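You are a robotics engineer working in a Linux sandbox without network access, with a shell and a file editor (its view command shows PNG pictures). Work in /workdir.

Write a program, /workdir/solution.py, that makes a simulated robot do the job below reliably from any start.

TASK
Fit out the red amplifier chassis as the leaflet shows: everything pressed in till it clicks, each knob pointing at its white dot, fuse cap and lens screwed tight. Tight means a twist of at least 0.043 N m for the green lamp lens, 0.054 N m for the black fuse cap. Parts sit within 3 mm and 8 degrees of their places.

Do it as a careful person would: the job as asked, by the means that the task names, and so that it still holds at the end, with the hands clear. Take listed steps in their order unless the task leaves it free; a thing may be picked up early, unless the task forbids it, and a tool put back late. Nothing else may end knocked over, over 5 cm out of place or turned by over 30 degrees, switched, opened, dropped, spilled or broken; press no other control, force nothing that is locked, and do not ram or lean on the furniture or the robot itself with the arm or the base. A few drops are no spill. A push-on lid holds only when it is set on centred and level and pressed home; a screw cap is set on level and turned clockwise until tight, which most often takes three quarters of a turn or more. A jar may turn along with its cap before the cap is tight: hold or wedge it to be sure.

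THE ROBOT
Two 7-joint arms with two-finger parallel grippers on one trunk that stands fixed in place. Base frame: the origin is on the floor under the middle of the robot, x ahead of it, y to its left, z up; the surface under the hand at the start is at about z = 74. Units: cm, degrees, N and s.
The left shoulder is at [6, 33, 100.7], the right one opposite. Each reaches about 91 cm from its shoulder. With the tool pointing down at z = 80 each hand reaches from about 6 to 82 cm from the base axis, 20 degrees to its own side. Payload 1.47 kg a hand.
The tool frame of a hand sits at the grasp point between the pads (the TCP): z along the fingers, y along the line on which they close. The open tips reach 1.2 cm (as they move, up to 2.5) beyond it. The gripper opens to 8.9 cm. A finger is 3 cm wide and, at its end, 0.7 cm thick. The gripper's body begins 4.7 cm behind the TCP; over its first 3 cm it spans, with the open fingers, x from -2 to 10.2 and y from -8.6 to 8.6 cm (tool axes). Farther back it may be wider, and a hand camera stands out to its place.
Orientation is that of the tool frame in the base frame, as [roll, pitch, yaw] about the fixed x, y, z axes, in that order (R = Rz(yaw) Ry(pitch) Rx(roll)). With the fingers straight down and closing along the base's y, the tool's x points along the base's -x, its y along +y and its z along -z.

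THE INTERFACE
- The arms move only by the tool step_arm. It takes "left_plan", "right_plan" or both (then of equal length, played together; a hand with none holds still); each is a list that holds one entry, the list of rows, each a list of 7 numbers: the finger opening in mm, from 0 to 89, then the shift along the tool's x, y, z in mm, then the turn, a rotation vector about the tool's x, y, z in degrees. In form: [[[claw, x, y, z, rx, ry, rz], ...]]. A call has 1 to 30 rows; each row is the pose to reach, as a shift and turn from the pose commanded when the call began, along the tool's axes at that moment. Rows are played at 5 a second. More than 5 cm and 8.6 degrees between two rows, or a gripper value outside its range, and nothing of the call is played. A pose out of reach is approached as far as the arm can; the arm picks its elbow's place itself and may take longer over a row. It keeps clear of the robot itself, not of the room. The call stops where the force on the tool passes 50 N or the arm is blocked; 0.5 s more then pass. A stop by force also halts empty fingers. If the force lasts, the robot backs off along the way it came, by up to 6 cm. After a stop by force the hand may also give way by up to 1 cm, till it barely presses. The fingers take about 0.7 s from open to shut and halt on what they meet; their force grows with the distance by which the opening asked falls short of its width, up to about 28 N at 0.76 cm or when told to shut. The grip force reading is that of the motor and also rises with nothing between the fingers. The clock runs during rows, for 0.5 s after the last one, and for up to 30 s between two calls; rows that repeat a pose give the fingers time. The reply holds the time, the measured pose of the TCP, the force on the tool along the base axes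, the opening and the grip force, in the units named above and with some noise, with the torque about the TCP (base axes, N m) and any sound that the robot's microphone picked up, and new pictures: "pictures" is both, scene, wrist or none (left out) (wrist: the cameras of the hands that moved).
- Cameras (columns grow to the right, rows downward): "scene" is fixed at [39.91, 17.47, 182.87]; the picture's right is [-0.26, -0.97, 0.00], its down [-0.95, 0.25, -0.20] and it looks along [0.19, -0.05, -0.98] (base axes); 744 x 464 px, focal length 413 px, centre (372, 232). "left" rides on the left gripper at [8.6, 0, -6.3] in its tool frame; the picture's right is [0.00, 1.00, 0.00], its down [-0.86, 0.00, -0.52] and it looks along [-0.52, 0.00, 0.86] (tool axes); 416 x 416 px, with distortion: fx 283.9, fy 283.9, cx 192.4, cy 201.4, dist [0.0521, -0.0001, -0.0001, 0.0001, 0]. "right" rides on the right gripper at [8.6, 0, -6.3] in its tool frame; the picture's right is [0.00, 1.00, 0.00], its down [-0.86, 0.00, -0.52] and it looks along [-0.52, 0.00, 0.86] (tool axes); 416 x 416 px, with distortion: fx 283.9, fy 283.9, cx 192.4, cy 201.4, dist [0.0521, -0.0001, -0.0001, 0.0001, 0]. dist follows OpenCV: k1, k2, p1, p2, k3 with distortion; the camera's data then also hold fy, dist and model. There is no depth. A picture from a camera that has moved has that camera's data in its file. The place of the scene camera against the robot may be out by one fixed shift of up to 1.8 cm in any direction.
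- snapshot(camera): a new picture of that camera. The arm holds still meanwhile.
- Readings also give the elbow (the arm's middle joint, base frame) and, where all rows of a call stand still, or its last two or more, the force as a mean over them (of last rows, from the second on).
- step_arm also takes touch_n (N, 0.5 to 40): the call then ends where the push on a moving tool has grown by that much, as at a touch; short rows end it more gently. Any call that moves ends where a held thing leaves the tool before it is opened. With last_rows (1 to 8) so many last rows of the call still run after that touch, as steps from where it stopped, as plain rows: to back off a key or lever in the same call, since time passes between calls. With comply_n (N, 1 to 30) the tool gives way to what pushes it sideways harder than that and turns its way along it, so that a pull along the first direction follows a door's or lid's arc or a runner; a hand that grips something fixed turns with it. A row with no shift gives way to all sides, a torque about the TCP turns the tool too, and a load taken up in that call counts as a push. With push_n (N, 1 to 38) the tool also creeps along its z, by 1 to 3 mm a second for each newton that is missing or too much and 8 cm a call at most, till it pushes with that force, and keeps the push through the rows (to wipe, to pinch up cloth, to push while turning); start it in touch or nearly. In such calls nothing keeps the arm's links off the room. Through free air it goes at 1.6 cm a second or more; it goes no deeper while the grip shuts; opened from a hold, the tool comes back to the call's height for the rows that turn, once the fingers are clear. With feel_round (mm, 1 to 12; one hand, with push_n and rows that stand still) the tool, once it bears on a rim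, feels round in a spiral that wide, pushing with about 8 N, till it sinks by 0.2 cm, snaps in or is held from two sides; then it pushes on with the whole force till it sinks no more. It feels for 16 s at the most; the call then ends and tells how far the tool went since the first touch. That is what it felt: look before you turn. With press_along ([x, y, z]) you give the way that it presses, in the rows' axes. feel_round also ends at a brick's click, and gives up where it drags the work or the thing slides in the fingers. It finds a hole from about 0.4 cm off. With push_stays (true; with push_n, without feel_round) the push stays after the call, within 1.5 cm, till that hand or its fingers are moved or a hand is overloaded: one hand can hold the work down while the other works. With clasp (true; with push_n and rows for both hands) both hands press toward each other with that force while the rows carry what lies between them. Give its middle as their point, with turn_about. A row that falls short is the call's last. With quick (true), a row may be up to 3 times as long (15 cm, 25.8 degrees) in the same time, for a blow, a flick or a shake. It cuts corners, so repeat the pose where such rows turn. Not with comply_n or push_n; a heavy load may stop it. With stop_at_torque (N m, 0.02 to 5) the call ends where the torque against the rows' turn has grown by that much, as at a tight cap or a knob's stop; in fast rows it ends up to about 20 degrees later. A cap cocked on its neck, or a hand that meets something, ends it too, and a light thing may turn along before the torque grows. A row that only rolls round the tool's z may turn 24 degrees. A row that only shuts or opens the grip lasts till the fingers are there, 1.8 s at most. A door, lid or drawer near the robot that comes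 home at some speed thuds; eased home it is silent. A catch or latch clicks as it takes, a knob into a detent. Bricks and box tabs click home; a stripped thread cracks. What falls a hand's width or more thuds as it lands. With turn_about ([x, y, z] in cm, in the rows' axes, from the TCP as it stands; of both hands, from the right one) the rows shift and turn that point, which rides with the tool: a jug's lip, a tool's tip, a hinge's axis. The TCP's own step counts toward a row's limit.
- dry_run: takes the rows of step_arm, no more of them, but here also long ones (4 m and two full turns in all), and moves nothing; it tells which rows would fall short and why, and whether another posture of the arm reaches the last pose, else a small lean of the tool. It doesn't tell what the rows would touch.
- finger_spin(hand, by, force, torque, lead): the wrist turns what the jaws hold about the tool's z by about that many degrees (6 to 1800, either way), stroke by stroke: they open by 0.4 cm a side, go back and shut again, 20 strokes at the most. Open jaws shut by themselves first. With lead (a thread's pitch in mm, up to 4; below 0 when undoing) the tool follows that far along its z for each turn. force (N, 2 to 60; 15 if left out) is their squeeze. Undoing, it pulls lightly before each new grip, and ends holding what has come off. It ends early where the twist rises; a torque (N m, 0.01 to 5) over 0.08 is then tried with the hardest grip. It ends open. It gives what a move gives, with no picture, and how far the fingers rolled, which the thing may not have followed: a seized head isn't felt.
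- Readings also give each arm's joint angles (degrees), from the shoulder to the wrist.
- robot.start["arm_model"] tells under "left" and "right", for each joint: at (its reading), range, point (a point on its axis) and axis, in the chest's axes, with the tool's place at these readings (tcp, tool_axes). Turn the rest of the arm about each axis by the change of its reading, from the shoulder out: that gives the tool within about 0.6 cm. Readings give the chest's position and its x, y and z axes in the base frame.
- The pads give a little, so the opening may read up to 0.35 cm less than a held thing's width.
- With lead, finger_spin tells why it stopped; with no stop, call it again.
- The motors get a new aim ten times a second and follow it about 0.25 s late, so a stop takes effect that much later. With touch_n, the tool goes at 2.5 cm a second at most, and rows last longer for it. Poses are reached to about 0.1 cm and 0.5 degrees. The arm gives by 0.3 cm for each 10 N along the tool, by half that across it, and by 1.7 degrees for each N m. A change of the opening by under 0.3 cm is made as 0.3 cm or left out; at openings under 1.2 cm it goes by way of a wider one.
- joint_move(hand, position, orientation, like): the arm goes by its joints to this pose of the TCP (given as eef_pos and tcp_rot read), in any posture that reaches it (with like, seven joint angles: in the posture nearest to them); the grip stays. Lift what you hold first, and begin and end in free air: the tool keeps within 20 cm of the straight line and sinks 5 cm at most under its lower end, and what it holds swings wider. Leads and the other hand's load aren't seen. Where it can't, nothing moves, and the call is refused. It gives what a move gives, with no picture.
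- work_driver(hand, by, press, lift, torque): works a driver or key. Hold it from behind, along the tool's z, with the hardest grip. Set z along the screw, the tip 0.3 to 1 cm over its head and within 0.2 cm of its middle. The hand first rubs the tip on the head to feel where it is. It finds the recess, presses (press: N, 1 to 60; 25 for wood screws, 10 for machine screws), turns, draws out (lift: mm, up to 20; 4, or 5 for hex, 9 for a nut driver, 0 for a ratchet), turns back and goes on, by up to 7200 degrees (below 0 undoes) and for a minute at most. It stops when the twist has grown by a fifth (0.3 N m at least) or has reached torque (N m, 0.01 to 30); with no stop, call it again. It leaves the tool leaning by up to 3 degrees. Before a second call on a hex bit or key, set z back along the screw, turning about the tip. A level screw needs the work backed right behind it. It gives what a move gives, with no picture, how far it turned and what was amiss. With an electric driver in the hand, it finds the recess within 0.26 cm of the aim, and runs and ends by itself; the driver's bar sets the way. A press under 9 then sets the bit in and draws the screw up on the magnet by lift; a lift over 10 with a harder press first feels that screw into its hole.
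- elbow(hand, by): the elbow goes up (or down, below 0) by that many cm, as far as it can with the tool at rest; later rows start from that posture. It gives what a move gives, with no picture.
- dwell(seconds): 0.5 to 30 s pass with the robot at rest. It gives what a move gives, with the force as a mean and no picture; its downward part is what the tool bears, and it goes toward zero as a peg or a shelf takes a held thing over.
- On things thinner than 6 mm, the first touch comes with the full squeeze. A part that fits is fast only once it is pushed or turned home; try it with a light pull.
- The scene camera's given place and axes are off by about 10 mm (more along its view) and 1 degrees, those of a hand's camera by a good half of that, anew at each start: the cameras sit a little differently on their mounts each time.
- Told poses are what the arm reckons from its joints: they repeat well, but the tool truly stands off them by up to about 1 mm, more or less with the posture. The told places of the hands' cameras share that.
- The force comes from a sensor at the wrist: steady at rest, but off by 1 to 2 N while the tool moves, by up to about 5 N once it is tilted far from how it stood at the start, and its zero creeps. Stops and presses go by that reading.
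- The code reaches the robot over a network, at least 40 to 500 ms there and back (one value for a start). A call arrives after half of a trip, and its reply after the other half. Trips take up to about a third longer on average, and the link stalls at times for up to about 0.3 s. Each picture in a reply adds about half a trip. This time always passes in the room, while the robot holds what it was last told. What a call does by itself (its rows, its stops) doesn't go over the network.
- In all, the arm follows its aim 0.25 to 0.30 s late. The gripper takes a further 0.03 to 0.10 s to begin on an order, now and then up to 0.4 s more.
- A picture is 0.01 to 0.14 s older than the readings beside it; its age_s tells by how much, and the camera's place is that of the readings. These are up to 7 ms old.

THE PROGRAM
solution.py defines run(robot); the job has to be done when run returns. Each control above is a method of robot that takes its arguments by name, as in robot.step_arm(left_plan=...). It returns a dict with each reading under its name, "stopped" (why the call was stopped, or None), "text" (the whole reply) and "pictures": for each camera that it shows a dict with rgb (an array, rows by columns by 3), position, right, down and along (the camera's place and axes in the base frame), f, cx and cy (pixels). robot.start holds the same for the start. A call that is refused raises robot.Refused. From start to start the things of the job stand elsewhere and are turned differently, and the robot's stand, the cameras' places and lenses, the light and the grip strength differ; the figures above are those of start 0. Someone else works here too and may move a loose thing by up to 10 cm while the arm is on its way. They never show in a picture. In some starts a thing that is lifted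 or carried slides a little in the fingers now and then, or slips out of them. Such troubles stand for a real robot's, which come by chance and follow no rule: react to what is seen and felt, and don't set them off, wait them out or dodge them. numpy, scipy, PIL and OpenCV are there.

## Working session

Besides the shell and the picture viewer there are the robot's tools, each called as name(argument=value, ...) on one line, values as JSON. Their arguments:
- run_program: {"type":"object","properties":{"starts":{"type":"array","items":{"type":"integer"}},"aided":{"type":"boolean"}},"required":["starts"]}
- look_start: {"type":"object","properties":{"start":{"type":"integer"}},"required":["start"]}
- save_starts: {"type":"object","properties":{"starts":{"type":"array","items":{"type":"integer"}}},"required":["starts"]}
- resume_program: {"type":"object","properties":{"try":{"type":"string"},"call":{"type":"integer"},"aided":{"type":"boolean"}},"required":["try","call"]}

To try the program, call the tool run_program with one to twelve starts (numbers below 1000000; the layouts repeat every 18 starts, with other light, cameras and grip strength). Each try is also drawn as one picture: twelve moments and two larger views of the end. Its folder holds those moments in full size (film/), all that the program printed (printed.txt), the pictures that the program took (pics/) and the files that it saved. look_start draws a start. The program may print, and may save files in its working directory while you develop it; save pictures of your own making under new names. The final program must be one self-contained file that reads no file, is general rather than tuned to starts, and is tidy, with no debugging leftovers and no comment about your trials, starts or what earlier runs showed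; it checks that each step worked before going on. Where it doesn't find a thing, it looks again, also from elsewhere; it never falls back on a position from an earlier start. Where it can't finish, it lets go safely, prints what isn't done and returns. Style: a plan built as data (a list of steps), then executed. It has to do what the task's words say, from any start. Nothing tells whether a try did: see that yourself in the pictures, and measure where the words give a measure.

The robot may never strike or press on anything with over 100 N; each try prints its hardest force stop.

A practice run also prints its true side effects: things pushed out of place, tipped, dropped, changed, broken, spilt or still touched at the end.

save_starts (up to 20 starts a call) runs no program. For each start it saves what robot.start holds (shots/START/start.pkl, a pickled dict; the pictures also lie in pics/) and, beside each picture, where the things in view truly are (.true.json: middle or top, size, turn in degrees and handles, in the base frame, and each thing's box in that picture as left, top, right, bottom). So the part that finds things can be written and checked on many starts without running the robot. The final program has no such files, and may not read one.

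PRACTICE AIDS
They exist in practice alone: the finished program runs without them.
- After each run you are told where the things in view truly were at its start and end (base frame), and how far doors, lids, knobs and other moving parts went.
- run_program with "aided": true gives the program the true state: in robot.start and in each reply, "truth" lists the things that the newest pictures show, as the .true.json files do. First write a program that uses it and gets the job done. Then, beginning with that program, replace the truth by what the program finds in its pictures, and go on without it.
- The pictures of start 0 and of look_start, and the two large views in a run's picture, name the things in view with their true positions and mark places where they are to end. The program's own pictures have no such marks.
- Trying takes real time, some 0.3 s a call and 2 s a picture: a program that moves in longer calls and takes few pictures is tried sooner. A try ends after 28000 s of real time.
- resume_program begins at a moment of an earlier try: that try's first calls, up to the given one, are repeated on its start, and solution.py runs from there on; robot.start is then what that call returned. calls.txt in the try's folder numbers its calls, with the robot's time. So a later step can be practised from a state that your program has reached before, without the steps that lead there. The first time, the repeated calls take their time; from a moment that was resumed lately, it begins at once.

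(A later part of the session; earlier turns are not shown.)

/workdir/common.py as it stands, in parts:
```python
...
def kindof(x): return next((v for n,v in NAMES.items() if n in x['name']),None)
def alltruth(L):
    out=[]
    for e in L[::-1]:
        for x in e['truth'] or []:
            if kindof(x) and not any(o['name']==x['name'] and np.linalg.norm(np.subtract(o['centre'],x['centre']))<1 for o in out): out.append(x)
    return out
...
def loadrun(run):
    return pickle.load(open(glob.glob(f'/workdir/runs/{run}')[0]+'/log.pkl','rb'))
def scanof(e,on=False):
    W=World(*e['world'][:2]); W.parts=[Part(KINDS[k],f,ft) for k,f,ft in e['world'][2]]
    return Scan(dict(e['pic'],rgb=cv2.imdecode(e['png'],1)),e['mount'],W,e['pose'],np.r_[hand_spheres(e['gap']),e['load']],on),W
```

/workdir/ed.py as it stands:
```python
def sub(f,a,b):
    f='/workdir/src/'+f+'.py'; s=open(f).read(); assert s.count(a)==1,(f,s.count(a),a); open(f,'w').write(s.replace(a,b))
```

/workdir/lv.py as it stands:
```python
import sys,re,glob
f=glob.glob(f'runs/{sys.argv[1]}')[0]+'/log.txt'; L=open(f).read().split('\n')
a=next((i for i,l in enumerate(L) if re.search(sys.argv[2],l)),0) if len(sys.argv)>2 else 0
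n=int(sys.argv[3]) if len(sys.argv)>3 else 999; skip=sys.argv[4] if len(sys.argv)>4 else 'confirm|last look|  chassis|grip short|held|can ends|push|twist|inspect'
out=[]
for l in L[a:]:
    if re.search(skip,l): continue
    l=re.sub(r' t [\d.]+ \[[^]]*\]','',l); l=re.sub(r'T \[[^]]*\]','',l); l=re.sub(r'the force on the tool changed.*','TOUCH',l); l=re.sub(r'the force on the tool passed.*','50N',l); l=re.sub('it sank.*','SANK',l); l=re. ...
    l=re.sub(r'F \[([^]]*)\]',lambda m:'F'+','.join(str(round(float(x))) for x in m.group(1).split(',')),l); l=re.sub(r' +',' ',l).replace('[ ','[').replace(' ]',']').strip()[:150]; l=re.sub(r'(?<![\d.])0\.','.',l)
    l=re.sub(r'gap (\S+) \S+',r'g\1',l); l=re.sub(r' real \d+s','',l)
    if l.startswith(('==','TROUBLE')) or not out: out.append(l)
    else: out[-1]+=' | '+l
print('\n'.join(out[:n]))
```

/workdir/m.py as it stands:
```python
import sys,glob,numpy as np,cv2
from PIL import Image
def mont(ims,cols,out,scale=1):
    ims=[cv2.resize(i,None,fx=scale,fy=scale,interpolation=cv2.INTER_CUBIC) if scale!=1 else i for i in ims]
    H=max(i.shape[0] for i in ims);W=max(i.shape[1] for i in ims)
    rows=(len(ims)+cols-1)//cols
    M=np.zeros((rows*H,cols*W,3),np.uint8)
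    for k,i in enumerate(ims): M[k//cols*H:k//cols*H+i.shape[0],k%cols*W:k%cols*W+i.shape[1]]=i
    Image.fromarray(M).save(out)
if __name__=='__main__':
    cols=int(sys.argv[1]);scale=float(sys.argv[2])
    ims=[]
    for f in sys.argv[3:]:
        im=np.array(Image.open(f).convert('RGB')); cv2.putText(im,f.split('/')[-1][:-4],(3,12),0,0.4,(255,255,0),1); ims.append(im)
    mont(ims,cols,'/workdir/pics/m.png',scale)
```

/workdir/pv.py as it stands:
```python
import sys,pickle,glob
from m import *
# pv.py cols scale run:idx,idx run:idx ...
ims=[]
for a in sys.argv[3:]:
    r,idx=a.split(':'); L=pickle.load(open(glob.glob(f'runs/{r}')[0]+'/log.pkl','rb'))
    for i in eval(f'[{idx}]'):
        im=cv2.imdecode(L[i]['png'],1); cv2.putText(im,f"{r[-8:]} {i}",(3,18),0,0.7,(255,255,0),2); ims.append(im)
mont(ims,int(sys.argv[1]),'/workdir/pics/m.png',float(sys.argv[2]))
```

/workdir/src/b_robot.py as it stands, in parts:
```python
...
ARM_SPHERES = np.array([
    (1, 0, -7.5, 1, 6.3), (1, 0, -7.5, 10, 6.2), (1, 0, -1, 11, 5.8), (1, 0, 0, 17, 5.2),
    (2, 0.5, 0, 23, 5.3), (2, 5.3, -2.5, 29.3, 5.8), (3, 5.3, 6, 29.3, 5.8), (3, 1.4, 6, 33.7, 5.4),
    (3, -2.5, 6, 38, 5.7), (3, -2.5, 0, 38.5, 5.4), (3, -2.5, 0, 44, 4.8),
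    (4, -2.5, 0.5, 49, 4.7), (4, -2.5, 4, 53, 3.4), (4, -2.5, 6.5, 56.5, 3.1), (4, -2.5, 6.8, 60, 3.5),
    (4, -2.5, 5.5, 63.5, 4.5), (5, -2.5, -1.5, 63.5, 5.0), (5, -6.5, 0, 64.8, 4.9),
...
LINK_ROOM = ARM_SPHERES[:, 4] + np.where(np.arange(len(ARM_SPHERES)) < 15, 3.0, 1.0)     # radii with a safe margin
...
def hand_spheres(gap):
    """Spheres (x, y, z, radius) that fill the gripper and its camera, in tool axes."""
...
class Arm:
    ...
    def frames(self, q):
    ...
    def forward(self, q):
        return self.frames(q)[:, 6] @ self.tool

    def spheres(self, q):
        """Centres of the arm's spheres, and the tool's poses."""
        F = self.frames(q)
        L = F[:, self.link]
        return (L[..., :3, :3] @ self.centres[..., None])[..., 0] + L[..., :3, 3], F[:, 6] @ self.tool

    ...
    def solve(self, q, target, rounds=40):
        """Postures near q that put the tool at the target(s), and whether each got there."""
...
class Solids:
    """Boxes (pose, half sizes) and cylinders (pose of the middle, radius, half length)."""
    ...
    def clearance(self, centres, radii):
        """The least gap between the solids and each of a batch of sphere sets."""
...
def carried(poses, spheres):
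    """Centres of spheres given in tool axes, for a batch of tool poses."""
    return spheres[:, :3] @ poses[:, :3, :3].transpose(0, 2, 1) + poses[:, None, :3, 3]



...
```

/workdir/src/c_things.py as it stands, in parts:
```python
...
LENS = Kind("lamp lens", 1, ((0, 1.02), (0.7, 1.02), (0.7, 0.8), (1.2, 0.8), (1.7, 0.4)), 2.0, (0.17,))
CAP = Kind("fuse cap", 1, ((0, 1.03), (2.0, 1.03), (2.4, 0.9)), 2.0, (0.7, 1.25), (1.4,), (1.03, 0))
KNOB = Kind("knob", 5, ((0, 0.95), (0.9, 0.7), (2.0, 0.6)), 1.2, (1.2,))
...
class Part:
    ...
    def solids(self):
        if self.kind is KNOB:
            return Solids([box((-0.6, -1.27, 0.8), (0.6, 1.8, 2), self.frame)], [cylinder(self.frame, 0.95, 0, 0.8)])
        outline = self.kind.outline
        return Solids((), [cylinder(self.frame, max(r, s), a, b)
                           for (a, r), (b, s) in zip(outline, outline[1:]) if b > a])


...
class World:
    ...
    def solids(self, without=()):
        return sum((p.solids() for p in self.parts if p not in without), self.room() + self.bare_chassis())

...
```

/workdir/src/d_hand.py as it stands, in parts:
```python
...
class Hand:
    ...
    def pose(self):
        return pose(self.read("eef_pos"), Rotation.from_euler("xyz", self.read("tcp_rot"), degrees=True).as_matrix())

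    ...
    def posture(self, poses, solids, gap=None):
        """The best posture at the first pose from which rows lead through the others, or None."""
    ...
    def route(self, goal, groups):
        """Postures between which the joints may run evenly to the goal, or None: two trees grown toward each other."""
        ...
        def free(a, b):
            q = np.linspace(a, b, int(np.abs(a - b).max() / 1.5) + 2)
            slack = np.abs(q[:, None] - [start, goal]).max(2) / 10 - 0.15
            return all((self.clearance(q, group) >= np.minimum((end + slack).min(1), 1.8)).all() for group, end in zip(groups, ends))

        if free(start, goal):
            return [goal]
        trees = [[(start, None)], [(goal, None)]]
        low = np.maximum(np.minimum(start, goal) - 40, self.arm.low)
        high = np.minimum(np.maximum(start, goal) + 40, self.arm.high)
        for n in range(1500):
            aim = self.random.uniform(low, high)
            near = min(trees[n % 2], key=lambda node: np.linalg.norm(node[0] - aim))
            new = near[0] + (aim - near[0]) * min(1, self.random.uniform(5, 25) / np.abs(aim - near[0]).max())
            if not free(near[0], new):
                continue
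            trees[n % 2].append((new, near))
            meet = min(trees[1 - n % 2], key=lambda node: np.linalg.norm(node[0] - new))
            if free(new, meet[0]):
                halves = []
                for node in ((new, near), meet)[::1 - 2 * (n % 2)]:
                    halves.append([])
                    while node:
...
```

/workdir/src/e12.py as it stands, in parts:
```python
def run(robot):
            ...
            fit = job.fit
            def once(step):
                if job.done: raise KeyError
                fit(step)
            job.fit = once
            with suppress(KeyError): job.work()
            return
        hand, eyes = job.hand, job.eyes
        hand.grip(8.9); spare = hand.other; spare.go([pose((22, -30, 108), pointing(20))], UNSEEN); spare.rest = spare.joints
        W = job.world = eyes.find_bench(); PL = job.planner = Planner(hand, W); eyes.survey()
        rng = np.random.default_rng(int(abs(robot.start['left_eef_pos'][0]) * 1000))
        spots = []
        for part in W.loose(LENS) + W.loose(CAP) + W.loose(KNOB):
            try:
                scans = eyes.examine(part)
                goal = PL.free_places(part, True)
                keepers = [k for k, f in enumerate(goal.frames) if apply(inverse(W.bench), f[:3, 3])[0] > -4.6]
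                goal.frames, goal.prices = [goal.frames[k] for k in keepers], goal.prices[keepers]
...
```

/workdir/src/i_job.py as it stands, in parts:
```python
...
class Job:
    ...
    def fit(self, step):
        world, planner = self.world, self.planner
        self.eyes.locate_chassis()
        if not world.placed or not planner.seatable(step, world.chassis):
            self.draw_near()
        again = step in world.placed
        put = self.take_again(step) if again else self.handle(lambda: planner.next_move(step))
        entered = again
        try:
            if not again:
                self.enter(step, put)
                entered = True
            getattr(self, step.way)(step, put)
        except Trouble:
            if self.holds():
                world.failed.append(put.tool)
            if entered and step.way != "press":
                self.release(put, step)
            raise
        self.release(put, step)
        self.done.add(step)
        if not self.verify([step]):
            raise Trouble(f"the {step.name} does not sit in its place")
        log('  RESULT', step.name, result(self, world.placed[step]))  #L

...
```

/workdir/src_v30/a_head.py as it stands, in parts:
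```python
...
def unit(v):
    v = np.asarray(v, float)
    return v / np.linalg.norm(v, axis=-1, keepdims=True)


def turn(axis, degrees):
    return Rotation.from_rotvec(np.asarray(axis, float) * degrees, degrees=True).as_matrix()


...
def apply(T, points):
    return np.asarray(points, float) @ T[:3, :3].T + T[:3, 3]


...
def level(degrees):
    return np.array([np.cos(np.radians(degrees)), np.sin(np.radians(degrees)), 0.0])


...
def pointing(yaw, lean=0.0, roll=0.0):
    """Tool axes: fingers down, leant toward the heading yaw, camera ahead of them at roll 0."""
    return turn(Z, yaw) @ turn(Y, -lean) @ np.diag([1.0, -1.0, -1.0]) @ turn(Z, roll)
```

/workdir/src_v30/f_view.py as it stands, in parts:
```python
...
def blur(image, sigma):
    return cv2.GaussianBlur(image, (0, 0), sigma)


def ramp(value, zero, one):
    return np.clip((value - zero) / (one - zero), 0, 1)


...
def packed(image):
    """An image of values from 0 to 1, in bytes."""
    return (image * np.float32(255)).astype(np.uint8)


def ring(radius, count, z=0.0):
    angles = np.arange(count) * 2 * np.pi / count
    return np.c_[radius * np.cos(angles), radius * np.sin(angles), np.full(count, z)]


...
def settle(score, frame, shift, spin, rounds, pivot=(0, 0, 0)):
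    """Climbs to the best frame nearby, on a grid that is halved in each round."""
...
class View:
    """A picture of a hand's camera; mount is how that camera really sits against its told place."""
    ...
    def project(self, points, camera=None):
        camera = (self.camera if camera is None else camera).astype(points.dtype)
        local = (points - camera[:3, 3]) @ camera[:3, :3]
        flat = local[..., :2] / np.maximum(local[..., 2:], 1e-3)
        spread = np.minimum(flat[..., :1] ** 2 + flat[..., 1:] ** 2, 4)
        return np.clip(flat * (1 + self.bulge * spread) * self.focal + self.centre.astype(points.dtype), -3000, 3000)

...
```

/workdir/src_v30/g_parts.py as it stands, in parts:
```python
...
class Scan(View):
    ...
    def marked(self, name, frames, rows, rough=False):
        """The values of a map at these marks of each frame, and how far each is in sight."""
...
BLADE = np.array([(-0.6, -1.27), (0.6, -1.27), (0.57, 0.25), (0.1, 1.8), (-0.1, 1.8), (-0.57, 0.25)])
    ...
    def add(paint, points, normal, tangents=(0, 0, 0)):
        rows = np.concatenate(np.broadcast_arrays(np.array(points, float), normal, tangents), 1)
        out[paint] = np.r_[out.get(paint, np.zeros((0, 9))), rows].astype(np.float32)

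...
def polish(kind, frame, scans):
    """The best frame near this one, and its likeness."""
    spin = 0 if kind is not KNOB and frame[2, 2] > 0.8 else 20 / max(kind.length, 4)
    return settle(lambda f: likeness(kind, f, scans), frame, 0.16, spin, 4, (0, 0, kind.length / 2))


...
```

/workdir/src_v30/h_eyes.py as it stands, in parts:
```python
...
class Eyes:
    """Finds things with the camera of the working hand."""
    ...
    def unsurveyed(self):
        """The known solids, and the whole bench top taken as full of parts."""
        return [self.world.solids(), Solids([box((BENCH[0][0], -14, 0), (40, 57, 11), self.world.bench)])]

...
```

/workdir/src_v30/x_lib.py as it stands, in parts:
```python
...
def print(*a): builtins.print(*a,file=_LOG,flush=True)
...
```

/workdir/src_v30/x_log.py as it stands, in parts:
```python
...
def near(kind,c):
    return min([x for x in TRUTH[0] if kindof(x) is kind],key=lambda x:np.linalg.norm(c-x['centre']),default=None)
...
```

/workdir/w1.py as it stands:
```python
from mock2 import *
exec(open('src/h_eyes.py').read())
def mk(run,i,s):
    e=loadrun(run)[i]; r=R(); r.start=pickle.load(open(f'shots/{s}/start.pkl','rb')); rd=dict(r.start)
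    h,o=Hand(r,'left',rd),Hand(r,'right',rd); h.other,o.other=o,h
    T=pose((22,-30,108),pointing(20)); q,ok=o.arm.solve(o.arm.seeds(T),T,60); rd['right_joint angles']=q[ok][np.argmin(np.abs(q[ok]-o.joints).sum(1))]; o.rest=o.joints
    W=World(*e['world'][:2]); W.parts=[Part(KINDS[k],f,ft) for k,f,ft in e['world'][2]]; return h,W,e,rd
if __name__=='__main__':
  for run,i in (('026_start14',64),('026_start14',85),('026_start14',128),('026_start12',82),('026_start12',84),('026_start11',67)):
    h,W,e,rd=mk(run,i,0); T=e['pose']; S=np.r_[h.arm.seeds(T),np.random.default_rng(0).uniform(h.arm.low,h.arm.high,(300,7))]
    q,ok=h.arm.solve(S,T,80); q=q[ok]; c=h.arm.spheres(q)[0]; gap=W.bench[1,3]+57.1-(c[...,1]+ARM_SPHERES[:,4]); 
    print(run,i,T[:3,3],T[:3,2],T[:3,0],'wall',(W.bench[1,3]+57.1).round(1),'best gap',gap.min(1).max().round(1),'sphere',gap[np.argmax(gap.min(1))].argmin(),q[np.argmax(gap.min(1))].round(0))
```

resume_program(try="runs/030_start56", call=440, aided=true)

```text
start 56: the program crashed; ended at 1829 s after 480 calls; force stops 0; side effects: none; picture: runs/032_start56/film.png
truly, at the start (base frame, cm): red amplifier chassis middle [84.6, 14.7, 79.5], turned 100.0 degrees; white cartridge fuse middle [62.5, -8.0, 75.6], turned -90.0 degrees; small preamp valve middle [66.2, 35.1, 75.0], turned -19.0 degrees; silver shielding can middle [55.4, 42.9, 75.3], turned -63.0 degrees; small preamp valve middle [55.8, 12.8, 75.0], turned -55.0 degrees; silver shielding can middle [53.9, 33.3, 75.3], turned -143.0 degrees; small preamp valve middle [63.8, 39.8, 75.0], turned -116.0 degrees; silver shielding can middle [55.8, 26.7, 77.1], turned -90.0 degrees; black-based output valve middle [62.5, 17.0, 78.8], turned -90.0 degrees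; black-based output valve middle [67.0, 12.1, 75.6], turned -96.0 degrees; tan-based rectifier valve middle [62.5, 3.8, 79.7], turned -90.0 degrees; blue filter capacitor middle [71.9, -14.6, 75.7], turned 156.0 degrees; cream pointer knob middle [54.2, 20.4, 75.0], turned 2.0 degrees; cream pointer knob middle [54.1, 15.9, 75.0], turned -92.0 degrees; cream pointer knob middle [51.9, 10.4, 75.0], turned 173.0 degrees; cream pointer knob middle [55.9, 5.0, 75.0], turned -64.0 degrees
truly, at the end (base frame, cm): red amplifier chassis middle [75.7, 20.5, 79.5], turned 89.0 degrees; silver shielding can middle [56.5, 41.1, 77.1], turned -153.0 degrees; black-based output valve middle [62.5, 17.0, 78.8], turned -90.0 degrees; black-based output valve middle [62.4, 10.3, 78.8], turned 172.0 degrees; tan-based rectifier valve middle [62.5, 3.8, 79.7], turned -90.0 degrees; blue filter capacitor middle [82.1, -16.5, 75.8], turned 92.0 degrees; cream pointer knob middle [54.2, 20.4, 75.0], turned 2.0 degrees; cream pointer knob middle [54.1, 15.9, 75.0], turned -92.0 degrees; cream pointer knob middle [51.9, 10.4, 75.0], turned 173.0 degrees; cream pointer knob middle [55.9, 5.0, 75.0], turned -64.0 degrees; cream pointer knob middle [53.9, -4.6, 75.0], turned 179.0 degrees; green lamp lens middle [61.4, -16.3, 74.8], turned 52.0 degrees; black fuse cap middle [56.6, -17.4, 75.2], turned -123.0 degrees; amplifier leaflet middle [114.6, 14.2, 87.3], turned -88.0 degrees
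Traceback (most recent call last):
  File "solution.py", line 2184, in run
    with suppress(KeyError): job.work()
                             ~~~~~~~~^^
  File "solution.py", line 2117, in work
    self.fit(step)
    ~~~~~~~~^^^^^^
  File "solution.py", line 2182, in once
    fit(step)
    ~~~^^^^^^
  File "solution.py", line 2046, in fit
    put = self.take_again(step) if again else self.handle(lambda: planner.next_move(step))
                                              ~~~~~~~~~~~^^^^^^^^^^^^^^^^^^^^^^^^^^^^^^^^^
  File "solution.py", line 1962, in handle
    move = next_move()
  File "solution.py", line 2046, in <lambda>
    put = self.take_again(step) if again else self.handle(lambda: planner.next_move(step))
                                                                  ~~~~~~~~~~~~~~~~~^^^^^^
  File "solution.py", line 1641, in next_move
    raise Trouble(f"the hand has no way to the {step.kind.name}")
<run_path>.Trouble: the hand has no way to the filter capacitor
```

```bash
cd /workdir; python3 lv.py 032_start56 "." 30 | cut -c1-600; grep -h -E "DROP|TROUBLE" runs/031*/log.txt | sed -e "s/'name.*'centre'/c/" | cut -c1-260
```

```text
overview .82 .63 | mount [-.02 .09 .82] [-.59 .22 .73] chassis [75.66 20.61 74.17] 89.0 err [-.04 .11] -.0 | bench [62.47 -7.96 74.17] .05 | found 18 weakest [('lamp lens', .97, '#25 err '), ('preamp valve', .85, '#25 err [. .1 .17]')] | needs [-.15 -.15 -.15 -.15 -.15 -.15 -.15 -.15 -.15 -.15 -.15 -.15 -.15 -.15 -.15 -.15 -.15 -.15]
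== shielding can [55.33 42.97 75.52] l 90t-16 -> bench [56.43 41.03 74.17] | touch [.04 .07 -.09] F-1,2,0 g2.64 TOUCH | no way [50.7 38.6 -46.8 154.7 -162.3 83.9 26.6] [112. 38. -74. 131. 74. 20. -16.] True | no way [50.7 38.6 -46.8 154.7 -162.3 83.9 26.6] [89. 15. -53. 142. -. -5. 41.] True | no way [50.7 38.6 -46.8 154.7 -162.3 83.9 26.6] [92. 20. -56. 130. 36. 15. 8.] True | no way [50.7 38.6 -46.8 154.7 -162.3 83.9 26.6] [50. 14. -10. 122. -37. 31. 99.] True | no way [50.7 38.6 -46.8 154.7 -162.3 83.9 26.6] [60. 25. -48. 123. -93. -33. 94.] True | no way [50.7 38.6 -46.8 154.7 -162.3 83.9 
TROUBLE the preamp valve is not where it was | then F-2,2,0 g3.72 | #33 | no way [67.7 13.2 -72.8 159. -175.5 71.6 11.2] [14. 27. 1. 102. -1. 10. 1.] True | no way [67.7 13.2 -72.8 159. -175.5 71.6 11.2] [2. 27. 12. 104. -23. 7. 18.] True | no way [67.7 13.2 -72.8 159. -175.5 71.6 11.2] [50. 36. -38. 95. 1. 21. 41.] True | no way [67.7 13.2 -72.8 159. -175.5 71.6 11.2] [11. 30. -1. 92. 42. 27. -68.] True | no way [67.7 13.2 -72.8 159. -175.5 71.6 11.2] [23. 29. -7. 98. -21. 15. 19.] True | no way [67.7 13.2 -72.8 159. -175.5 71.6 11.2] [8. 25. -6. 103. 77. 31. -125.] True | no way [67.7 13.2 -
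== preamp valve [54.88 .31 75.17] l 38 -> rack [62.44 28.34 75.02] | no way [104.6 25.5 -63.4 133.4 55.9 8.4 -5.] [103. 55. -69. 133. -27. -17. -92.] True
TROUBLE the arm finds no way | then F0,0,0 g3.56 | #52 | found 18 weakest [('lamp lens', .96, '#68 err '), ('preamp valve', .88, '#68 err [-.02 .1 .17]')] | needs [-.15 -.15 -.15 -.15 -.15 -.15 -.15 -.15 -.15 -.15 -.15 -.15 -.15 -.15 -.15 -.15 -.15 -.15]
== preamp valve [54.96 .31 75.17] l 38 -> rack [62.44 28.34 75.02] | touch [.07 -.01 .] F-1,0,1 g2.04 TOUCH
== output valve [56.32 -11.61 75.69] l 45 -> rack [62.46 10.44 74.67] | refused [21.6 21.8 9.3 110.3 -61.1 -11.5 -31.] [11. 8. 7. 100. -128. -3. -51.] 1 | touch [-.03 .01 -.04] F0,1,1 g2.96 TOUCH
TROUBLE the hand has no way to the filter capacitor | then F0,1,1 g3.92 | #78 | found 18 weakest [('output valve', .93, '#94 err [-. .06 .17]'), ('preamp valve', .92, '#94 err [-.04 .1 .17]')] | needs [-.15 -.15 -.15 -.15 -.15 -.15 -.15 -.15 -.15 -.15 -.15 -.15 -.15 -.15 -.15 -.15 -.15 -.15]
TROUBLE the hand has no way to the filter capacitor | then F0,0,0 g8.84 | #96 | found 18 weakest [('lamp lens', .96, '#112 err '), ('preamp valve', .88, '#112 err [-.04 .1 .17]')] | needs [-.15 -.15 -.15 -.15 -.15 -.15 -.15 -.15 -.15 -.15 -.15 -.15 -.15 -.15 -.15 -.15 -.15 -.15]
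TROUBLE the hand has no way to the filter capacitor | then F0,0,1 g8.84 | #114 | 
DROP lamp lens 4.0 46 True [61.43 26.02 74.88] None 34
DROP fuse cap 2.8 42 True [61.43 32.02 75.23] None 38
DROP knob 4.4 50 False [64.42 42.52 75.03] {c: [62.5, 46.2, 74.8], 'size': [1.9, 3.1, 2.0], 'yaw': 135.0, 'tilt': 110, 'foot_top_z': [73.2, 76.5]} 42
DROP knob 4.7 35 False [71.92 42.52 75.03] {c: [75.0, 46.4, 74.9], 'size': [1.9, 3.1, 2.0], 'yaw': -170.0, 'tilt': 114, 'foot_top_z': [73.6, 76.2]} 48
TROUBLE the knob is not where it was
DROP knob 4.3 37 True [62.92 41.02 75.03] {c: [62.5, 46.2, 74.8], 'size': [1.9, 3.1, 2.0], 'yaw': 135.0, 'tilt': 110, 'foot_top_z': [73.2, 76.5]} 56
DROP knob 3.9 46 True [62.92 41.02 75.03] {c: [63.6, 41.6, 75.4], 'size': [1.9, 3.1, 2.0], 'yaw': -125.0, 'tilt': 73, 'foot_top_z': [73.7, 77.2]} 62
DROP lamp lens 4.0 50 True [60.57 46.01 74.94] None 32
DROP fuse cap 3.7 48 True [65.08 32.51 75.29] None 36
TROUBLE the knob is not between the pads
DROP knob 3.3 49 True [65.08 38.51 75.09] {c: [52.6, 24.9, 75.0], 'size': [1.9, 3.1, 2.0], 'yaw': 94.0, 'tilt': 0, 'foot_top_z': [74.0, 76.0]} 43
DROP knob 4.1 44 True [65.08 38.51 75.09] {c: [64.2, 44.8, 74.8], 'size': [1.9, 3.1, 2.0], 'yaw': 102.0, 'tilt': 110, 'foot_top_z': [73.2, 76.5]} 49
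DROP knob 4.6 47 True [65.08 38.51 75.09] {c: [66.6, 38.4, 75.0], 'size': [1.9, 3.1, 2.0], 'yaw': -108.0, 'tilt': 0, 'foot_top_z': [74.0, 76.0]} 57
TROUBLE the lamp lens is not where it was
DROP fuse cap 3.7 38 True [ 47.8  -14.47  75.26] None 37
DROP knob 4.6 45 False [70.45 42.47 75.06] {c: [71.4, 42.6, 75.0], 'size': [1.9, 3.1, 2.0], 'yaw': -85.0, 'tilt': 0, 'foot_top_z': [74.0, 76.0]} 41
DROP knob 4.6 39 True [58.42 32.   75.06] {c: [60.3, 24.7, 75.0], 'size': [1.9, 3.1, 2.0], 'yaw': 47.0, 'tilt': 180, 'foot_top_z': [74.0, 76.0]} 47
DROP knob 2.8 41 True [58.42 32.   75.06] {c: [59.8, 37.8, 75.4], 'size': [1.9, 3.1, 2.0], 'yaw': 5.0, 'tilt': 65, 'foot_top_z': [73.4, 77.5]} 53
DROP knob 4.3 41 True [58.42 32.   75.06] {c: [59.8, 37.8, 75.4], 'size': [1.9, 3.1, 2.0], 'yaw': 5.0, 'tilt': 65, 'foot_top_z': [73.4, 77.5]} 59
DROP knob 3.1 38 True [58.42 32.   75.06] {c: [58.8, 32.0, 75.0], 'size': [1.9, 3.1, 2.0], 'yaw': -162.0, 'tilt': 0, 'foot_top_z': [74.0, 76.0]} 65
DROP lamp lens 4.3 41 True [ 59.92 -10.08  74.82] None 33
DROP fuse cap 2.6 39 True [ 47.93 -14.59  75.17] None 37
DROP knob 3.9 36 False [ 53.93 -16.08  74.97] {c: [45.5, -18.1, 74.9], 'size': [1.9, 3.1, 2.0], 'yaw': -125.0, 'tilt': 114, 'foot_top_z': [73.6, 76.2]} 41
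DROP knob 4.8 48 False [62.89 42.42 74.97] {c: [43.8, 20.7, 75.0], 'size': [1.9, 3.1, 2.0], 'yaw': -59.0, 'tilt': 0, 'foot_top_z': [74.0, 76.0]} 47
DROP knob 3.4 37 False [61.39 42.42 74.97] {c: [61.8, 42.5, 75.0], 'size': [1.9, 3.1, 2.0], 'yaw': -82.0, 'tilt': 0, 'foot_top_z': [74.0, 76.0]} 53
DROP knob 5.0 50 False [ 53.93 -16.08  74.97] {c: [50.5, -12.6, 74.8], 'size': [1.9, 3.1, 2.0], 'yaw': -140.0, 'tilt': 110, 'foot_top_z': [73.2, 76.5]} 61
```

```bash
cd /workdir && cat > w6.py <<'P'
from w1 import *
h,W,e,rd=mk('032_start56',33,2)
E=Eyes(h); E.world=W
def parts(q,solids,gap):
    links,tools=h.arm.spheres(q); hand=hand_spheres(gap); radii=ARM_SPHERES[:,4]
    a=[solids.clearance(links[:,k:k+1],LINK_ROOM[k:k+1])[0] for k in range(20)]; b=solids.clearance(carried(tools,hand),hand[:,3])
    return np.array(a).round(1),b
for q,goal,G in (([50.7,38.6,-46.8,154.7,-162.3,83.9,26.6],[50,14,-10,122,-37,31,99.],[W.solids()]),([67.7,13.2,-72.8,159.,-175.5,71.6,11.2],[14,27,1,102,-1,10,1.],E.unsurveyed()),([104.6,25.5,-63.4,133.4,55.9,8.4,-5.],[103,55,-69,133,-27,-17,-92.],[W.solids()])):
    rd['left_joint angles']=q; rd['left_finger_gap']=3.72
    for g in G: print(parts(np.array([q]),g,3.72),h.clearance(np.array([q,goal]),g))
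    print(h.arm.forward(q)[0][:3,:].T)
    for _ in range(2):
        t=time.time(); print(h.route(np.array(goal),G),time.time()-t)
print(W.bench[:3,3])
P
OMP_NUM_THREADS=1 python3 w6.py
```

```text
(array([4., 4., 4., 4., 4., 4., 4., 4., 4., 4., 4., 4., 4., 4., 4., 4., 4., 4., 4., 4.]), array([1.38])) [1.38 4.  ]
[[-0.01  0.   -1.  ]
 [-0.16  0.99  0.  ]
 [ 0.99  0.16 -0.01]
 [54.72 40.76 83.55]]
None 9.773229598999023
None 9.948785066604614
(array([4., 4., 4., 4., 4., 4., 4., 4., 4., 4., 4., 4., 4., 4., 4., 4., 4., 4., 4., 4.]), array([2.23])) [2.23 4.  ]
(array([4., 4., 4., 4., 4., 4., 4., 4., 4., 4., 4., 4., 4., 4., 4., 4., 4., 4., 4., 4.]), array([1.44])) [1.44 4.  ]
[[-0.01 -0.   -1.  ]
 [-0.16  0.99  0.  ]
 [ 0.99  0.16 -0.01]
 [54.67 40.73 91.48]]
None 9.805652379989624
None 9.56539797782898
(array([4., 4., 4., 4., 4., 4., 4., 4., 4., 4., 4., 4., 4., 4., 4., 4., 4., 4., 4., 4.]), array([4.])) [4.   3.17]
[[ 0.86  0.04  0.51]
 [-0.06 -0.98  0.17]
 [ 0.51 -0.18 -0.84]
 [50.94  2.86 87.15]]
[array([103.,  55., -69., 133., -27., -17., -92.])] 0.012035131454467773
[array([103.,  55., -69., 133., -27., -17., -92.])] 0.012162446975708008
[62.47 -7.96 74.17]
```

```bash
cd /workdir && cat > w6.py <<'P'
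from w1 import *
h,W,e,rd=mk('032_start56',33,2)
E=Eyes(h); E.world=W
q=np.array([50.7,38.6,-46.8,154.7,-162.3,83.9,26.6]); goal=np.array([50,14,-10,122,-37,31,99.]); rd['left_joint angles']=q; rd['left_finger_gap']=3.72
S=W.solids()
for j in range(7):
    for s in (-1,1):
        Q=q+np.outer([0,2,5,10,20,30],np.eye(7)[j])*s; print(j+1,s,h.clearance(Q,S).round(1),h.arm.forward(Q)[3][:3,3])
print(h.clearance(np.linspace(q,goal,20),S).round(1))
P
OMP_NUM_THREADS=1 python3 w6.py
```

```text
1 -1 [  1.4   0.7  -1.5  -5.2 -11.9 -17.2] [52.63 49.1  83.55]
1 1 [1.4 1.2 1.  0.9 1.6 3.6] [55.33 32.19 83.55]
2 -1 [1.4 0.9 0.8 2.1 2.  4. ] [56.37 38.75 88.13]
2 1 [ 1.4  0.7 -0.7 -0.3 -3.1 -6.2] [52.6  43.36 79.5 ]
3 -1 [  1.4   0.8  -1.3  -4.7 -11.  -16.6] [54.38 48.42 88.46]
3 1 [ 1.4  0.6 -0.7 -0.9 -0.8  0.6] [53.61 32.84 79.22]
4 -1 [ 1.4 -0.2 -0.3 -2.6  0.7  3.1] [61.7  36.86 88.46]
4 1 [ 1.4  0.7  0.6 -0.8 -3.2 -5.3] [46.8  44.2  79.89]
5 -1 [ 1.4  1.2  0.6 -0.5 -1.5 -0.6] [54.93 37.09 81.67]
5 1 [ 1.4  1.3  0.8 -0.5 -3.  -5.2] [53.79 44.36 85.37]
6 -1 [ 1.4  0.9 -0.4 -0.5  0.1 -0.5] [52.73 42.34 79.84]
6 1 [1.4 0.9 0.4 0.9 1.1 1.6] [55.99 38.96 87.48]
7 -1 [1.4 1.4 1.5 1.4 1.  0.6] [54.72 40.76 83.55]
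7 1 [1.4 1.3 1.3 1.1 0.9 0.7] [54.72 40.76 83.56]
[ 1.4  0.3 -0.5 -0.6 -0.1  0.6  0.3 -1.6 -2.  -0.7  0.4  1.  -1.   0.2  1.   1.3  2.5  4.   4.   4. ]
```

```bash
cd /workdir && python3 - <<'P'
from ed import sub
sub('d_hand',"""            new = near[0] + (aim - near[0]) * min(1, self.random.uniform(5, 25) / np.abs(aim - near[0]).max())
""","""            if n % 4 > 1:       # little shifts of the tool find the way out of a tight place
                aim = self.arm.solve(near[0], pose(self.random.normal((0, 0, 2), 2)) @ self.arm.forward(near[0]), 6)[0][0]
            new = near[0] + (aim - near[0]) * min(1, self.random.uniform(5, 25) / (np.abs(aim - near[0]).max() + 0.1))
""")
sub('i_job',"""        spare.rest = spare.joints
""","""        spare.rest, self.hand.rest = spare.joints, self.hand.posture([pose((36, 30, 110), pointing(0))], Solids())
""")
sub('i_job',"""        self.done.add(step)
""","""        self.done.add(step)
        self.hand.shunned.clear()
""")
P
cat > w6.py <<'P'
from w1 import *
h,W,e,rd=mk('032_start56',33,2)
E=Eyes(h); E.world=W
print(h.posture([pose((36, 30, 110), pointing(0))], Solids()))
for q,goal,G in (([50.7,38.6,-46.8,154.7,-162.3,83.9,26.6],[50,14,-10,122,-37,31,99.],[W.solids()]),([67.7,13.2,-72.8,159.,-175.5,71.6,11.2],[14,27,1,102,-1,10,1.],E.unsurveyed()),([24.2,34.6,-25.7,153.3,-168.8,92.3,15.],[42,23,0,112,-13,19,44.],[W.solids()])):
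    rd['left_joint angles']=q; rd['left_finger_gap']=3.72
    for _ in range(4):
        t=time.time(); w=h.route(np.array(goal),G); print(w and h.arm.forward(np.array(w))[:,:3,3].round(0).tolist(),round(time.time()-t,1))
P
OMP_NUM_THREADS=1 python3 w6.py;  python3 pv.py 6 0.55 031_start72:35,43,49,63,64,39 031_start77:48,54,55,35,38,39 031_start86:42,62,33,37 031_start75:33,37
```

```text
[  1.01 -33.86   3.26 125.52   1.81  88.3    3.66]
None 11.0
None 10.7
None 10.7
None 10.1
None 12.2
None 12.7
None 12.2
None 11.9
None 11.5
None 11.6
None 11.9
None 11.5
```

```bash
cd /workdir && python3 - <<'P'
from ed import sub
sub('d_hand',"""        def free(a, b):
            q = np.linspace(a, b, int(np.abs(a - b).max() / 1.5) + 2)
            slack = np.abs(q[:, None] - [start, goal]).max(2) / 10 - 0.15
""","""        def free(a, b):
            q = np.linspace(a, b, int(np.abs(a - b).max() / 1.5) + 2)
            slack = np.abs(q[:, None] - [start, goal]).max(2) / patience - 0.15
""")
sub('d_hand',"""        ends = [self.clearance(np.array([start, goal]), group) for group in groups]
""","""        ends = [self.clearance(np.array([start, goal]), group) for group in groups]
        patience = 10       # within so many degrees from a tight end, the way has to gain a cm of room
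""")
sub('d_hand',"""            aim = self.random.uniform(low, high)
""","""            aim, patience = self.random.uniform(low, high), max(10, n / 10)
""")
P
OMP_NUM_THREADS=1 python3 w6.py
```

```text
[  1.01 -33.86   3.26 125.52   1.81  88.3    3.66]
[[54.0, 42.0, 83.0], [54.0, 40.0, 85.0], [56.0, 36.0, 92.0], [37.0, 1.0, 82.0], [51.0, 0.0, 88.0]] 6.1
[[51.0, 42.0, 84.0], [52.0, 39.0, 93.0], [41.0, 7.0, 81.0], [51.0, 0.0, 88.0]] 5.7
None 10.9
[[52.0, 39.0, 84.0], [56.0, 38.0, 95.0], [51.0, 0.0, 88.0]] 7.3
None 12.0
None 11.9
None 12.2
[[52.0, 43.0, 89.0], [50.0, 35.0, 92.0], [50.0, 5.0, 94.0], [80.0, 32.0, 111.0], [75.0, 15.0, 95.0]] 8.6
[[55.0, 41.0, 83.0], [56.0, 42.0, 88.0], [58.0, 41.0, 92.0], [48.0, -1.0, 91.0], [53.0, -9.0, 88.0]] 2.9
[[55.0, 40.0, 83.0], [55.0, 34.0, 85.0], [57.0, 41.0, 104.0], [53.0, -9.0, 88.0]] 3.6
[[55.0, 41.0, 85.0], [55.0, 41.0, 85.0], [41.0, 19.0, 86.0], [53.0, -9.0, 88.0]] 3.2
[[55.0, 41.0, 83.0], [56.0, 40.0, 91.0], [56.0, 16.0, 92.0], [53.0, -9.0, 88.0]] 3.4
```

View /workdir/pics/m.png

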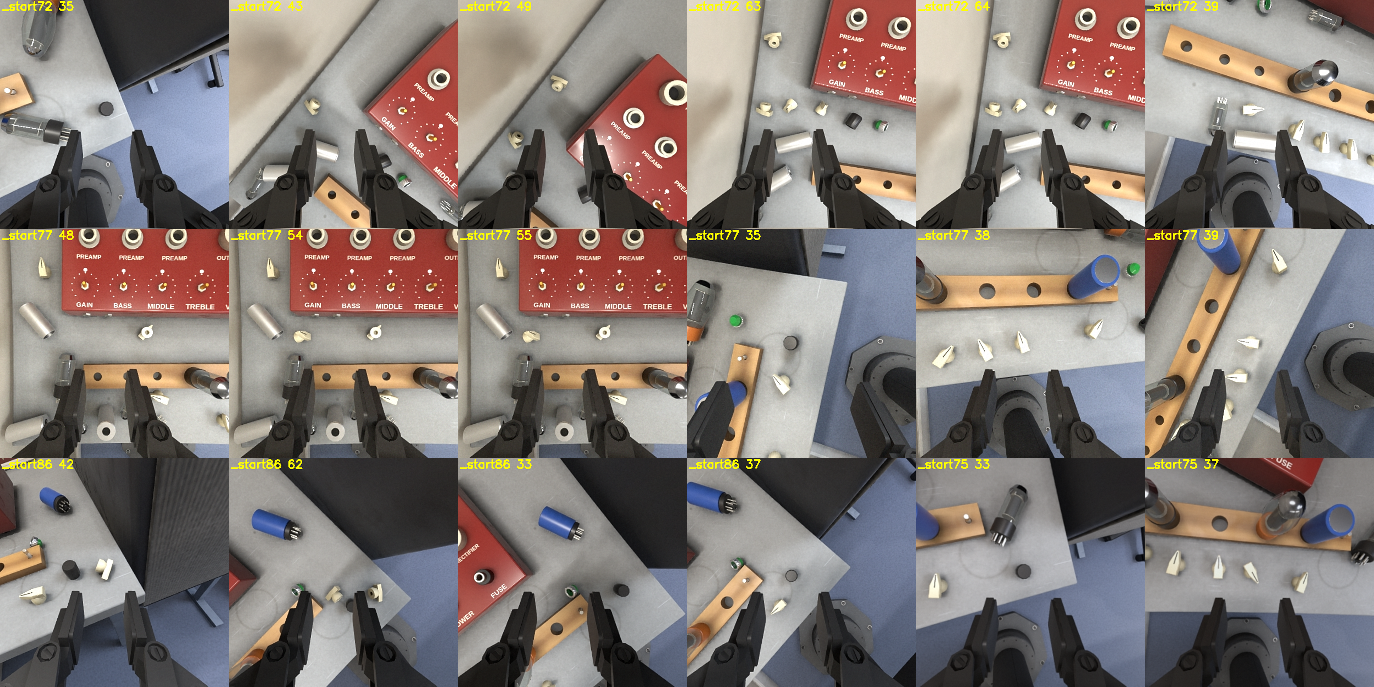

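```bash
cd /workdir && cat > w8.py <<'P'
from common import *
import itertools
ims=[]; CASES=[]
for run in ('031_start72','031_start77','031_start86','031_start75'):
    L=loadrun(run); T=alltruth(L[-22:])
    for x in T:
        if x['tilt']>20 and kindof(x) in (KNOB,LENS,CAP): CASES.append((run,x))
    print(run,len(L),[(x['name'][-4:],x['centre'],x['tilt'],x['yaw']) for x in T if kindof(x) in (KNOB,LENS,CAP)])
extra=[('031_start72',dict(centre=[62.4,25.1,74.9],tilt='L')),('031_start72',dict(centre=[62.5,30,75],tilt='C'))]
for run,x in CASES+extra:
    L=loadrun(run); got=[]
    for i in range(len(L)-22,len(L)):
        e=L[i]; v=View(dict(e['pic'],rgb=cv2.imdecode(e['png'],1)),e['mount']); c=np.array(x['centre']); p=v.project(c[None])[0]; d=np.linalg.norm(c-v.camera[:3,3])
        if 40<p[0]<376 and 40<p[1]<225: got.append((d,i,p))
    for d,i,p in sorted(got,key=lambda g:g[0])[:2]:
        im=cv2.imdecode(L[i]['png'],1); im=cv2.resize(cv2.getRectSubPix(im,(56,56),tuple(p)),None,fx=4,fy=4,interpolation=cv2.INTER_CUBIC); cv2.putText(im,f"{run[-2:]} {i} t{x['tilt']}",(3,18),0,0.6,(255,0,255),2); ims.append(im)
mont(ims,6,'/workdir/pics/m.png',1)
P
python3 w8.py
```

```text
031_start72 80 [('knob', [62.5, 46.2, 74.8], 110, 135.0), ('knob', [75.0, 46.4, 74.9], 114, -170.0), ('knob', [64.0, 35.8, 75.4], 73, 69.0), ('knob', [63.6, 41.6, 75.4], 73, -125.0), ('knob', [46.9, -1.3, 75.0], 0, -27.0), ('knob', [45.1, 5.4, 75.0], 0, -72.0)]
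031_start77 83 [('knob', [58.8, 32.0, 75.0], 0, -162.0), ('knob', [60.3, 24.7, 75.0], 180, 47.0), ('knob', [59.8, 37.8, 75.4], 65, 5.0), ('knob', [71.4, 42.6, 75.0], 0, -85.0), ('knob', [48.8, 22.9, 75.0], 0, -20.0)]
031_start86 79 [('knob', [43.8, 20.7, 75.0], 0, -59.0), ('knob', [50.5, -12.6, 74.8], 110, -140.0), ('knob', [61.8, 42.5, 75.0], 0, -82.0), ('knob', [45.5, -18.1, 74.9], 114, -125.0), ('knob', [43.8, 15.0, 75.0], 0, -98.0)]
031_start75 75 [('knob', [52.6, 24.9, 75.0], 0, 94.0), ('knob', [66.6, 38.4, 75.0], 0, -108.0), ('knob', [64.2, 44.8, 74.8], 110, 102.0), ('knob', [47.7, 8.0, 75.0], 0, 117.0), ('knob', [51.8, 20.7, 75.0], 0, -102.0)]
```

View /workdir/pics/m.png

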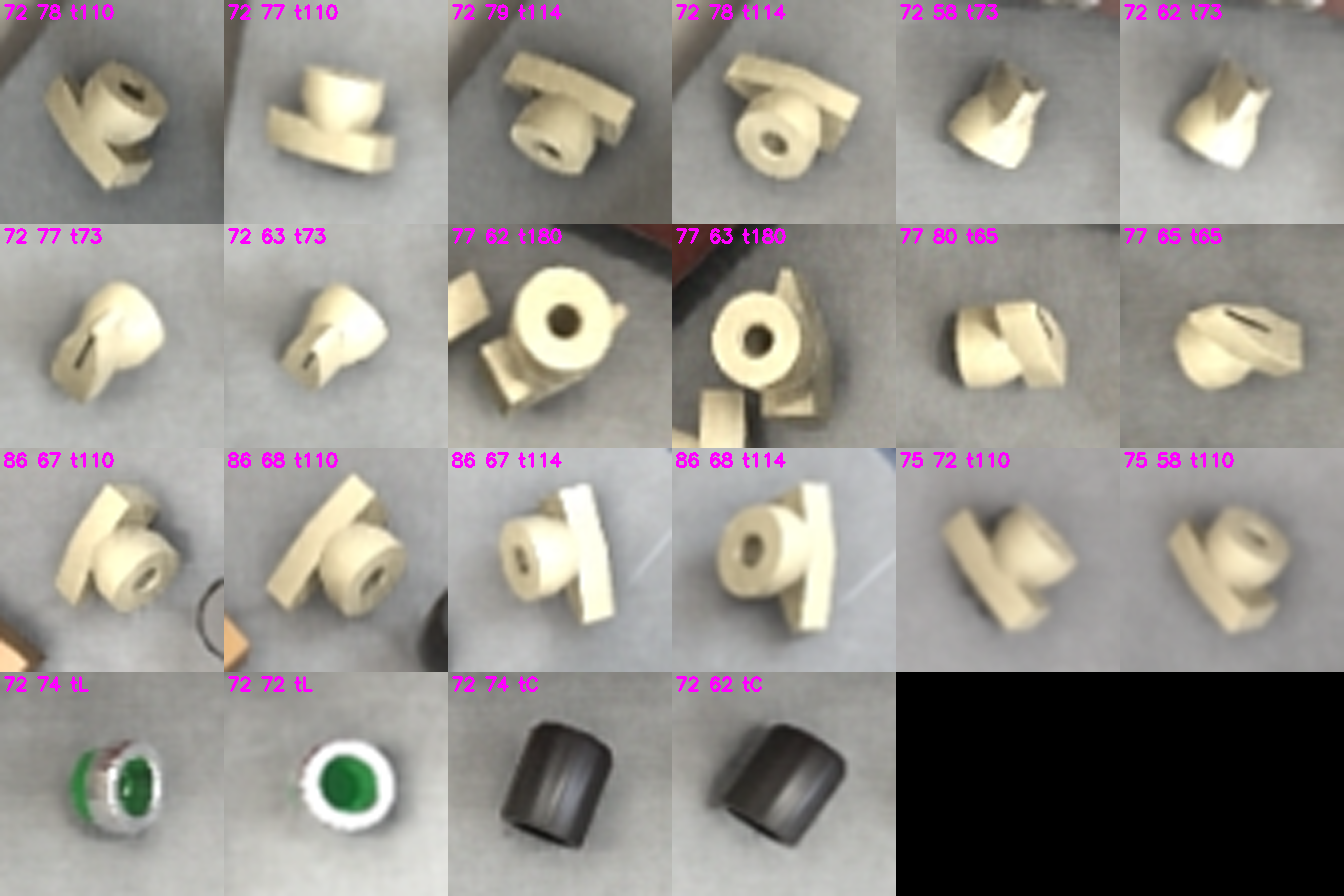

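```bash
cd /workdir && cat > w9.py <<'P'
from common import *
from scipy.optimize import minimize
def hull():
    rows=[]
    for z,r,slope in ((0.05,0.93,-40),(0.35,0.95,0),(0.75,0.9,12),(1.05,0.78,30)):
        rows+=[np.r_[r*level(a)+z*Z,np.cos(np.radians(slope))*level(a)+np.sin(np.radians(slope))*Z] for a in range(0,360,20)]
    rows+=[np.r_[p,-Z] for p in ring(0.7,8)]
    B=np.c_[BLADE,np.zeros(6)]
    for a,b in zip(B,np.roll(B,-1,0)):
        n=unit(np.cross(b-a,Z)); count=int(np.linalg.norm(b-a)/0.4)+1
        for p in a+np.outer(np.arange(0.5,count)/count,b-a):
            rows+=[np.r_[p+1.62*Z,n],np.r_[p+2*Z,unit(n+Z)],np.r_[p-0.1*n+2*Z,Z]]
            if np.linalg.norm(p)>1.1: rows+=[np.r_[p+1.25*Z,unit(n-Z)],np.r_[p-0.1*n+1.25*Z,-Z]]
    return np.array(rows)
H=hull()
def cream(s):
    red,green,blue=np.moveaxis(blur(s.tone,0.7),2,0); light=(red+green+blue)/3
    c=np.maximum(ramp(red-blue,0.06,0.18),ramp(light,0.15,0.3))*ramp(red-green,0.22,0.14)*ramp(green-red,0.2,0.1)*ramp(light,-0.9,-0.6)
    s.sharp['cream']=packed(c); s.soft['cream']=blur(s.sharp['cream'],1.5); return s
def kl(frames,scans,rough=False):
    S=np.zeros((2,len(frames)))
    for s in scans:
        facing=(unit(s.camera[:3,3]-frames[:,:3,3])[:,None]@frames[:,:3,:3])[:,0]
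        w=ramp(np.abs(facing@H[:,3:].T),0.45,0.15)
        (a,sa),(b,sb)=(s.marked('cream',frames,H[:,:3]+d*H[:,3:],rough) for d in (-0.15,0.2))
        w=w*sa*sb; S+=(w*(a-b)).sum(1),w.sum(1)
    return S[0]/(S[1]+3)
def scans(run,c):
    L=loadrun(run); out=[]
    for i in range(len(L)-22,len(L)):
        e=L[i]; v=View(dict(e['pic'],rgb=cv2.imdecode(e['png'],1)),e['mount']); p=v.project(c[None])[0]; d=np.linalg.norm(c-v.camera[:3,3])
        if 30<p[0]<386 and 30<p[1]<235 and d<40 and i>=len(L)-15: out.append(cream(scanof(e)[0]))
    return out,L[-1]['world'][0][2,3]
def rest(slope,roll,yaw,c,floor):
    R=turn(Z,yaw)@turn(Y,90-slope)@turn(Z,roll); m=R@(0,0.27,1); return pose((c[0]-m[0],c[1]-m[1],floor-(H[:,:3]@R[2]).min()),R)
if __name__=='__main__':
  ims=[]
  for run in ('031_start72','031_start77','031_start86','031_start75'):
    L=loadrun(run)
    for x in alltruth(L[-15:]):
        if kindof(x) is not KNOB: continue
        c=np.array(x['centre']); S,fl=scans(run,c)
        if not S: continue
        res=[]
        for slope,roll in ((90,0),(-20,0),(-20,180),(-24,20),(-24,-20),(-24,160),(-24,200),(17,90),(25,65),(25,115),(-90,0)):
            F=np.array([rest(slope,roll,y,c,fl) for y in range(0,360,10)]); f=F[np.argmax(kl(F,S,True))]
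            f,sc=settle(lambda F:kl(F,S),f,0.16,5,4,(0,0,1)); res.append((round(float(sc),2),slope,roll,f))
        res.sort(key=lambda r:-r[0]); f=res[0][3]
        print(run[-2:],len(S),x['tilt'],x['centre'][2],[r[:3] for r in res[:4]],'up',[r[0] for r in res if r[1]==90],(apply(f,(0,.27,1))-c),'old',round(polish(KNOB,[r[3] for r in res if r[1]==90][0],S)[1],2))
        s=S[0]; p=s.project(c[None])[0]; im=np.exp(s.logs)-12; im=np.r_[cv2.getRectSubPix(im.astype(np.float32),(56,56),tuple(p))]; im=cv2.resize(im,None,fx=3,fy=3); cr=cv2.resize(cv2.getRectSubPix(s.sharp['cream'],(56,56),tuple(p)),None,fx=3,fy=3); cr=np.dstack([cr]*3).astype(np.float32).copy()
        for q in (s.project(apply(f,H[:,:3]))-p+28)*3: cv2.circle(cr,tuple(int(a) for a in q),1,(255,0,0),-1)
        ims+=[np.clip(im,0,255).astype(np.uint8),cr.astype(np.uint8)]
  mont(ims,8,'/workdir/pics/m.png',1)
P
python3 w9.py
```

```text
72 3 110 74.8 [(0.72, -24, 200), (0.69, -20, 180), (0.61, -24, 160), (0.6, -20, 0)] up [0.35] [-0.1   0.16  0.19] old 0.18
72 2 114 74.9 [(0.65, -20, 0), (0.57, -24, 200), (0.54, -24, -20), (0.53, -24, 20)] up [0.34] [-0.1   0.08  0.03] old 0.24
72 3 73 75.4 [(0.67, 17, 90), (0.51, 25, 65), (0.48, 90, 0), (0.48, -20, 180)] up [0.48] [-0.14  0.12  0.04] old 0.25
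72 4 73 75.4 [(0.67, 17, 90), (0.59, 25, 115), (0.52, 25, 65), (0.47, -90, 0)] up [0.35] [0.02 0.1  0.04] old 0.26
72 2 0 75.0 [(0.4, 90, 0), (0.33, -90, 0), (0.32, 17, 90), (0.28, 25, 115)] up [0.4] [-0.04  0.13  0.03] old 0.77
77 4 0 75.0 [(0.57, 90, 0), (0.49, 17, 90), (0.44, -90, 0), (0.43, -24, 160)] up [0.57] [-0.09  0.07  0.06] old 0.69
77 5 180 75.0 [(0.54, -90, 0), (0.4, 25, 65), (0.39, -24, 20), (0.38, -24, 160)] up [0.29] [-0.06  0.02  0.06] old 0.27
77 4 65 75.4 [(0.7, 25, 65), (0.5, -24, 20), (0.48, 17, 90), (0.47, -24, -20)] up [0.38] [-0.01  0.19  0.12] old 0.3
77 2 0 75.0 [(0.67, 90, 0), (0.52, -90, 0), (0.5, -20, 180), (0.49, -20, 0)] up [0.67] [-0.12  0.01  0.06] old 0.75
86 2 0 75.0 [(0.58, 90, 0), (0.44, -20, 0), (0.43, 25, 115), (0.41, -24, -20)] up [0.58] [-0.08 -0.06 -0.03] old 0.8
86 4 110 74.8 [(0.71, -24, -20), (0.64, -20, 0), (0.59, -20, 180), (0.54, -24, 200)] up [0.31] [-0.12  0.04  0.13] old 0.19
86 4 0 75.0 [(0.63, 90, 0), (0.43, -24, 160), (0.41, -20, 180), (0.4, -90, 0)] up [0.63] [-0.08 -0.04 -0.03] old 0.75
86 2 114 74.9 [(0.65, -20, 180), (0.62, -24, 200), (0.57, -24, -20), (0.52, -24, 160)] up [0.3] [ 0.03  0.17 -0.03] old 0.24
75 2 0 75.0 [(0.49, 90, 0), (0.44, -90, 0), (0.42, 25, 115), (0.4, 17, 90)] up [0.49] [ 0.12 -0.13  0.09] old 0.82
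75 4 0 75.0 [(0.59, 90, 0), (0.46, 17, 90), (0.42, 25, 65), (0.42, -90, 0)] up [0.59] [ 0.1  -0.02  0.09] old 0.8
75 4 110 74.8 [(0.68, -24, 200), (0.67, -20, 180), (0.57, -24, 160), (0.56, -20, 0)] up [0.33] [0.15 0.01 0.25] old 0.19
75 2 0 75.0 [(0.56, 90, 0), (0.49, -90, 0), (0.46, -24, 160), (0.43, -20, 180)] up [0.56] [0.01 0.03 0.09] old 0.6
```

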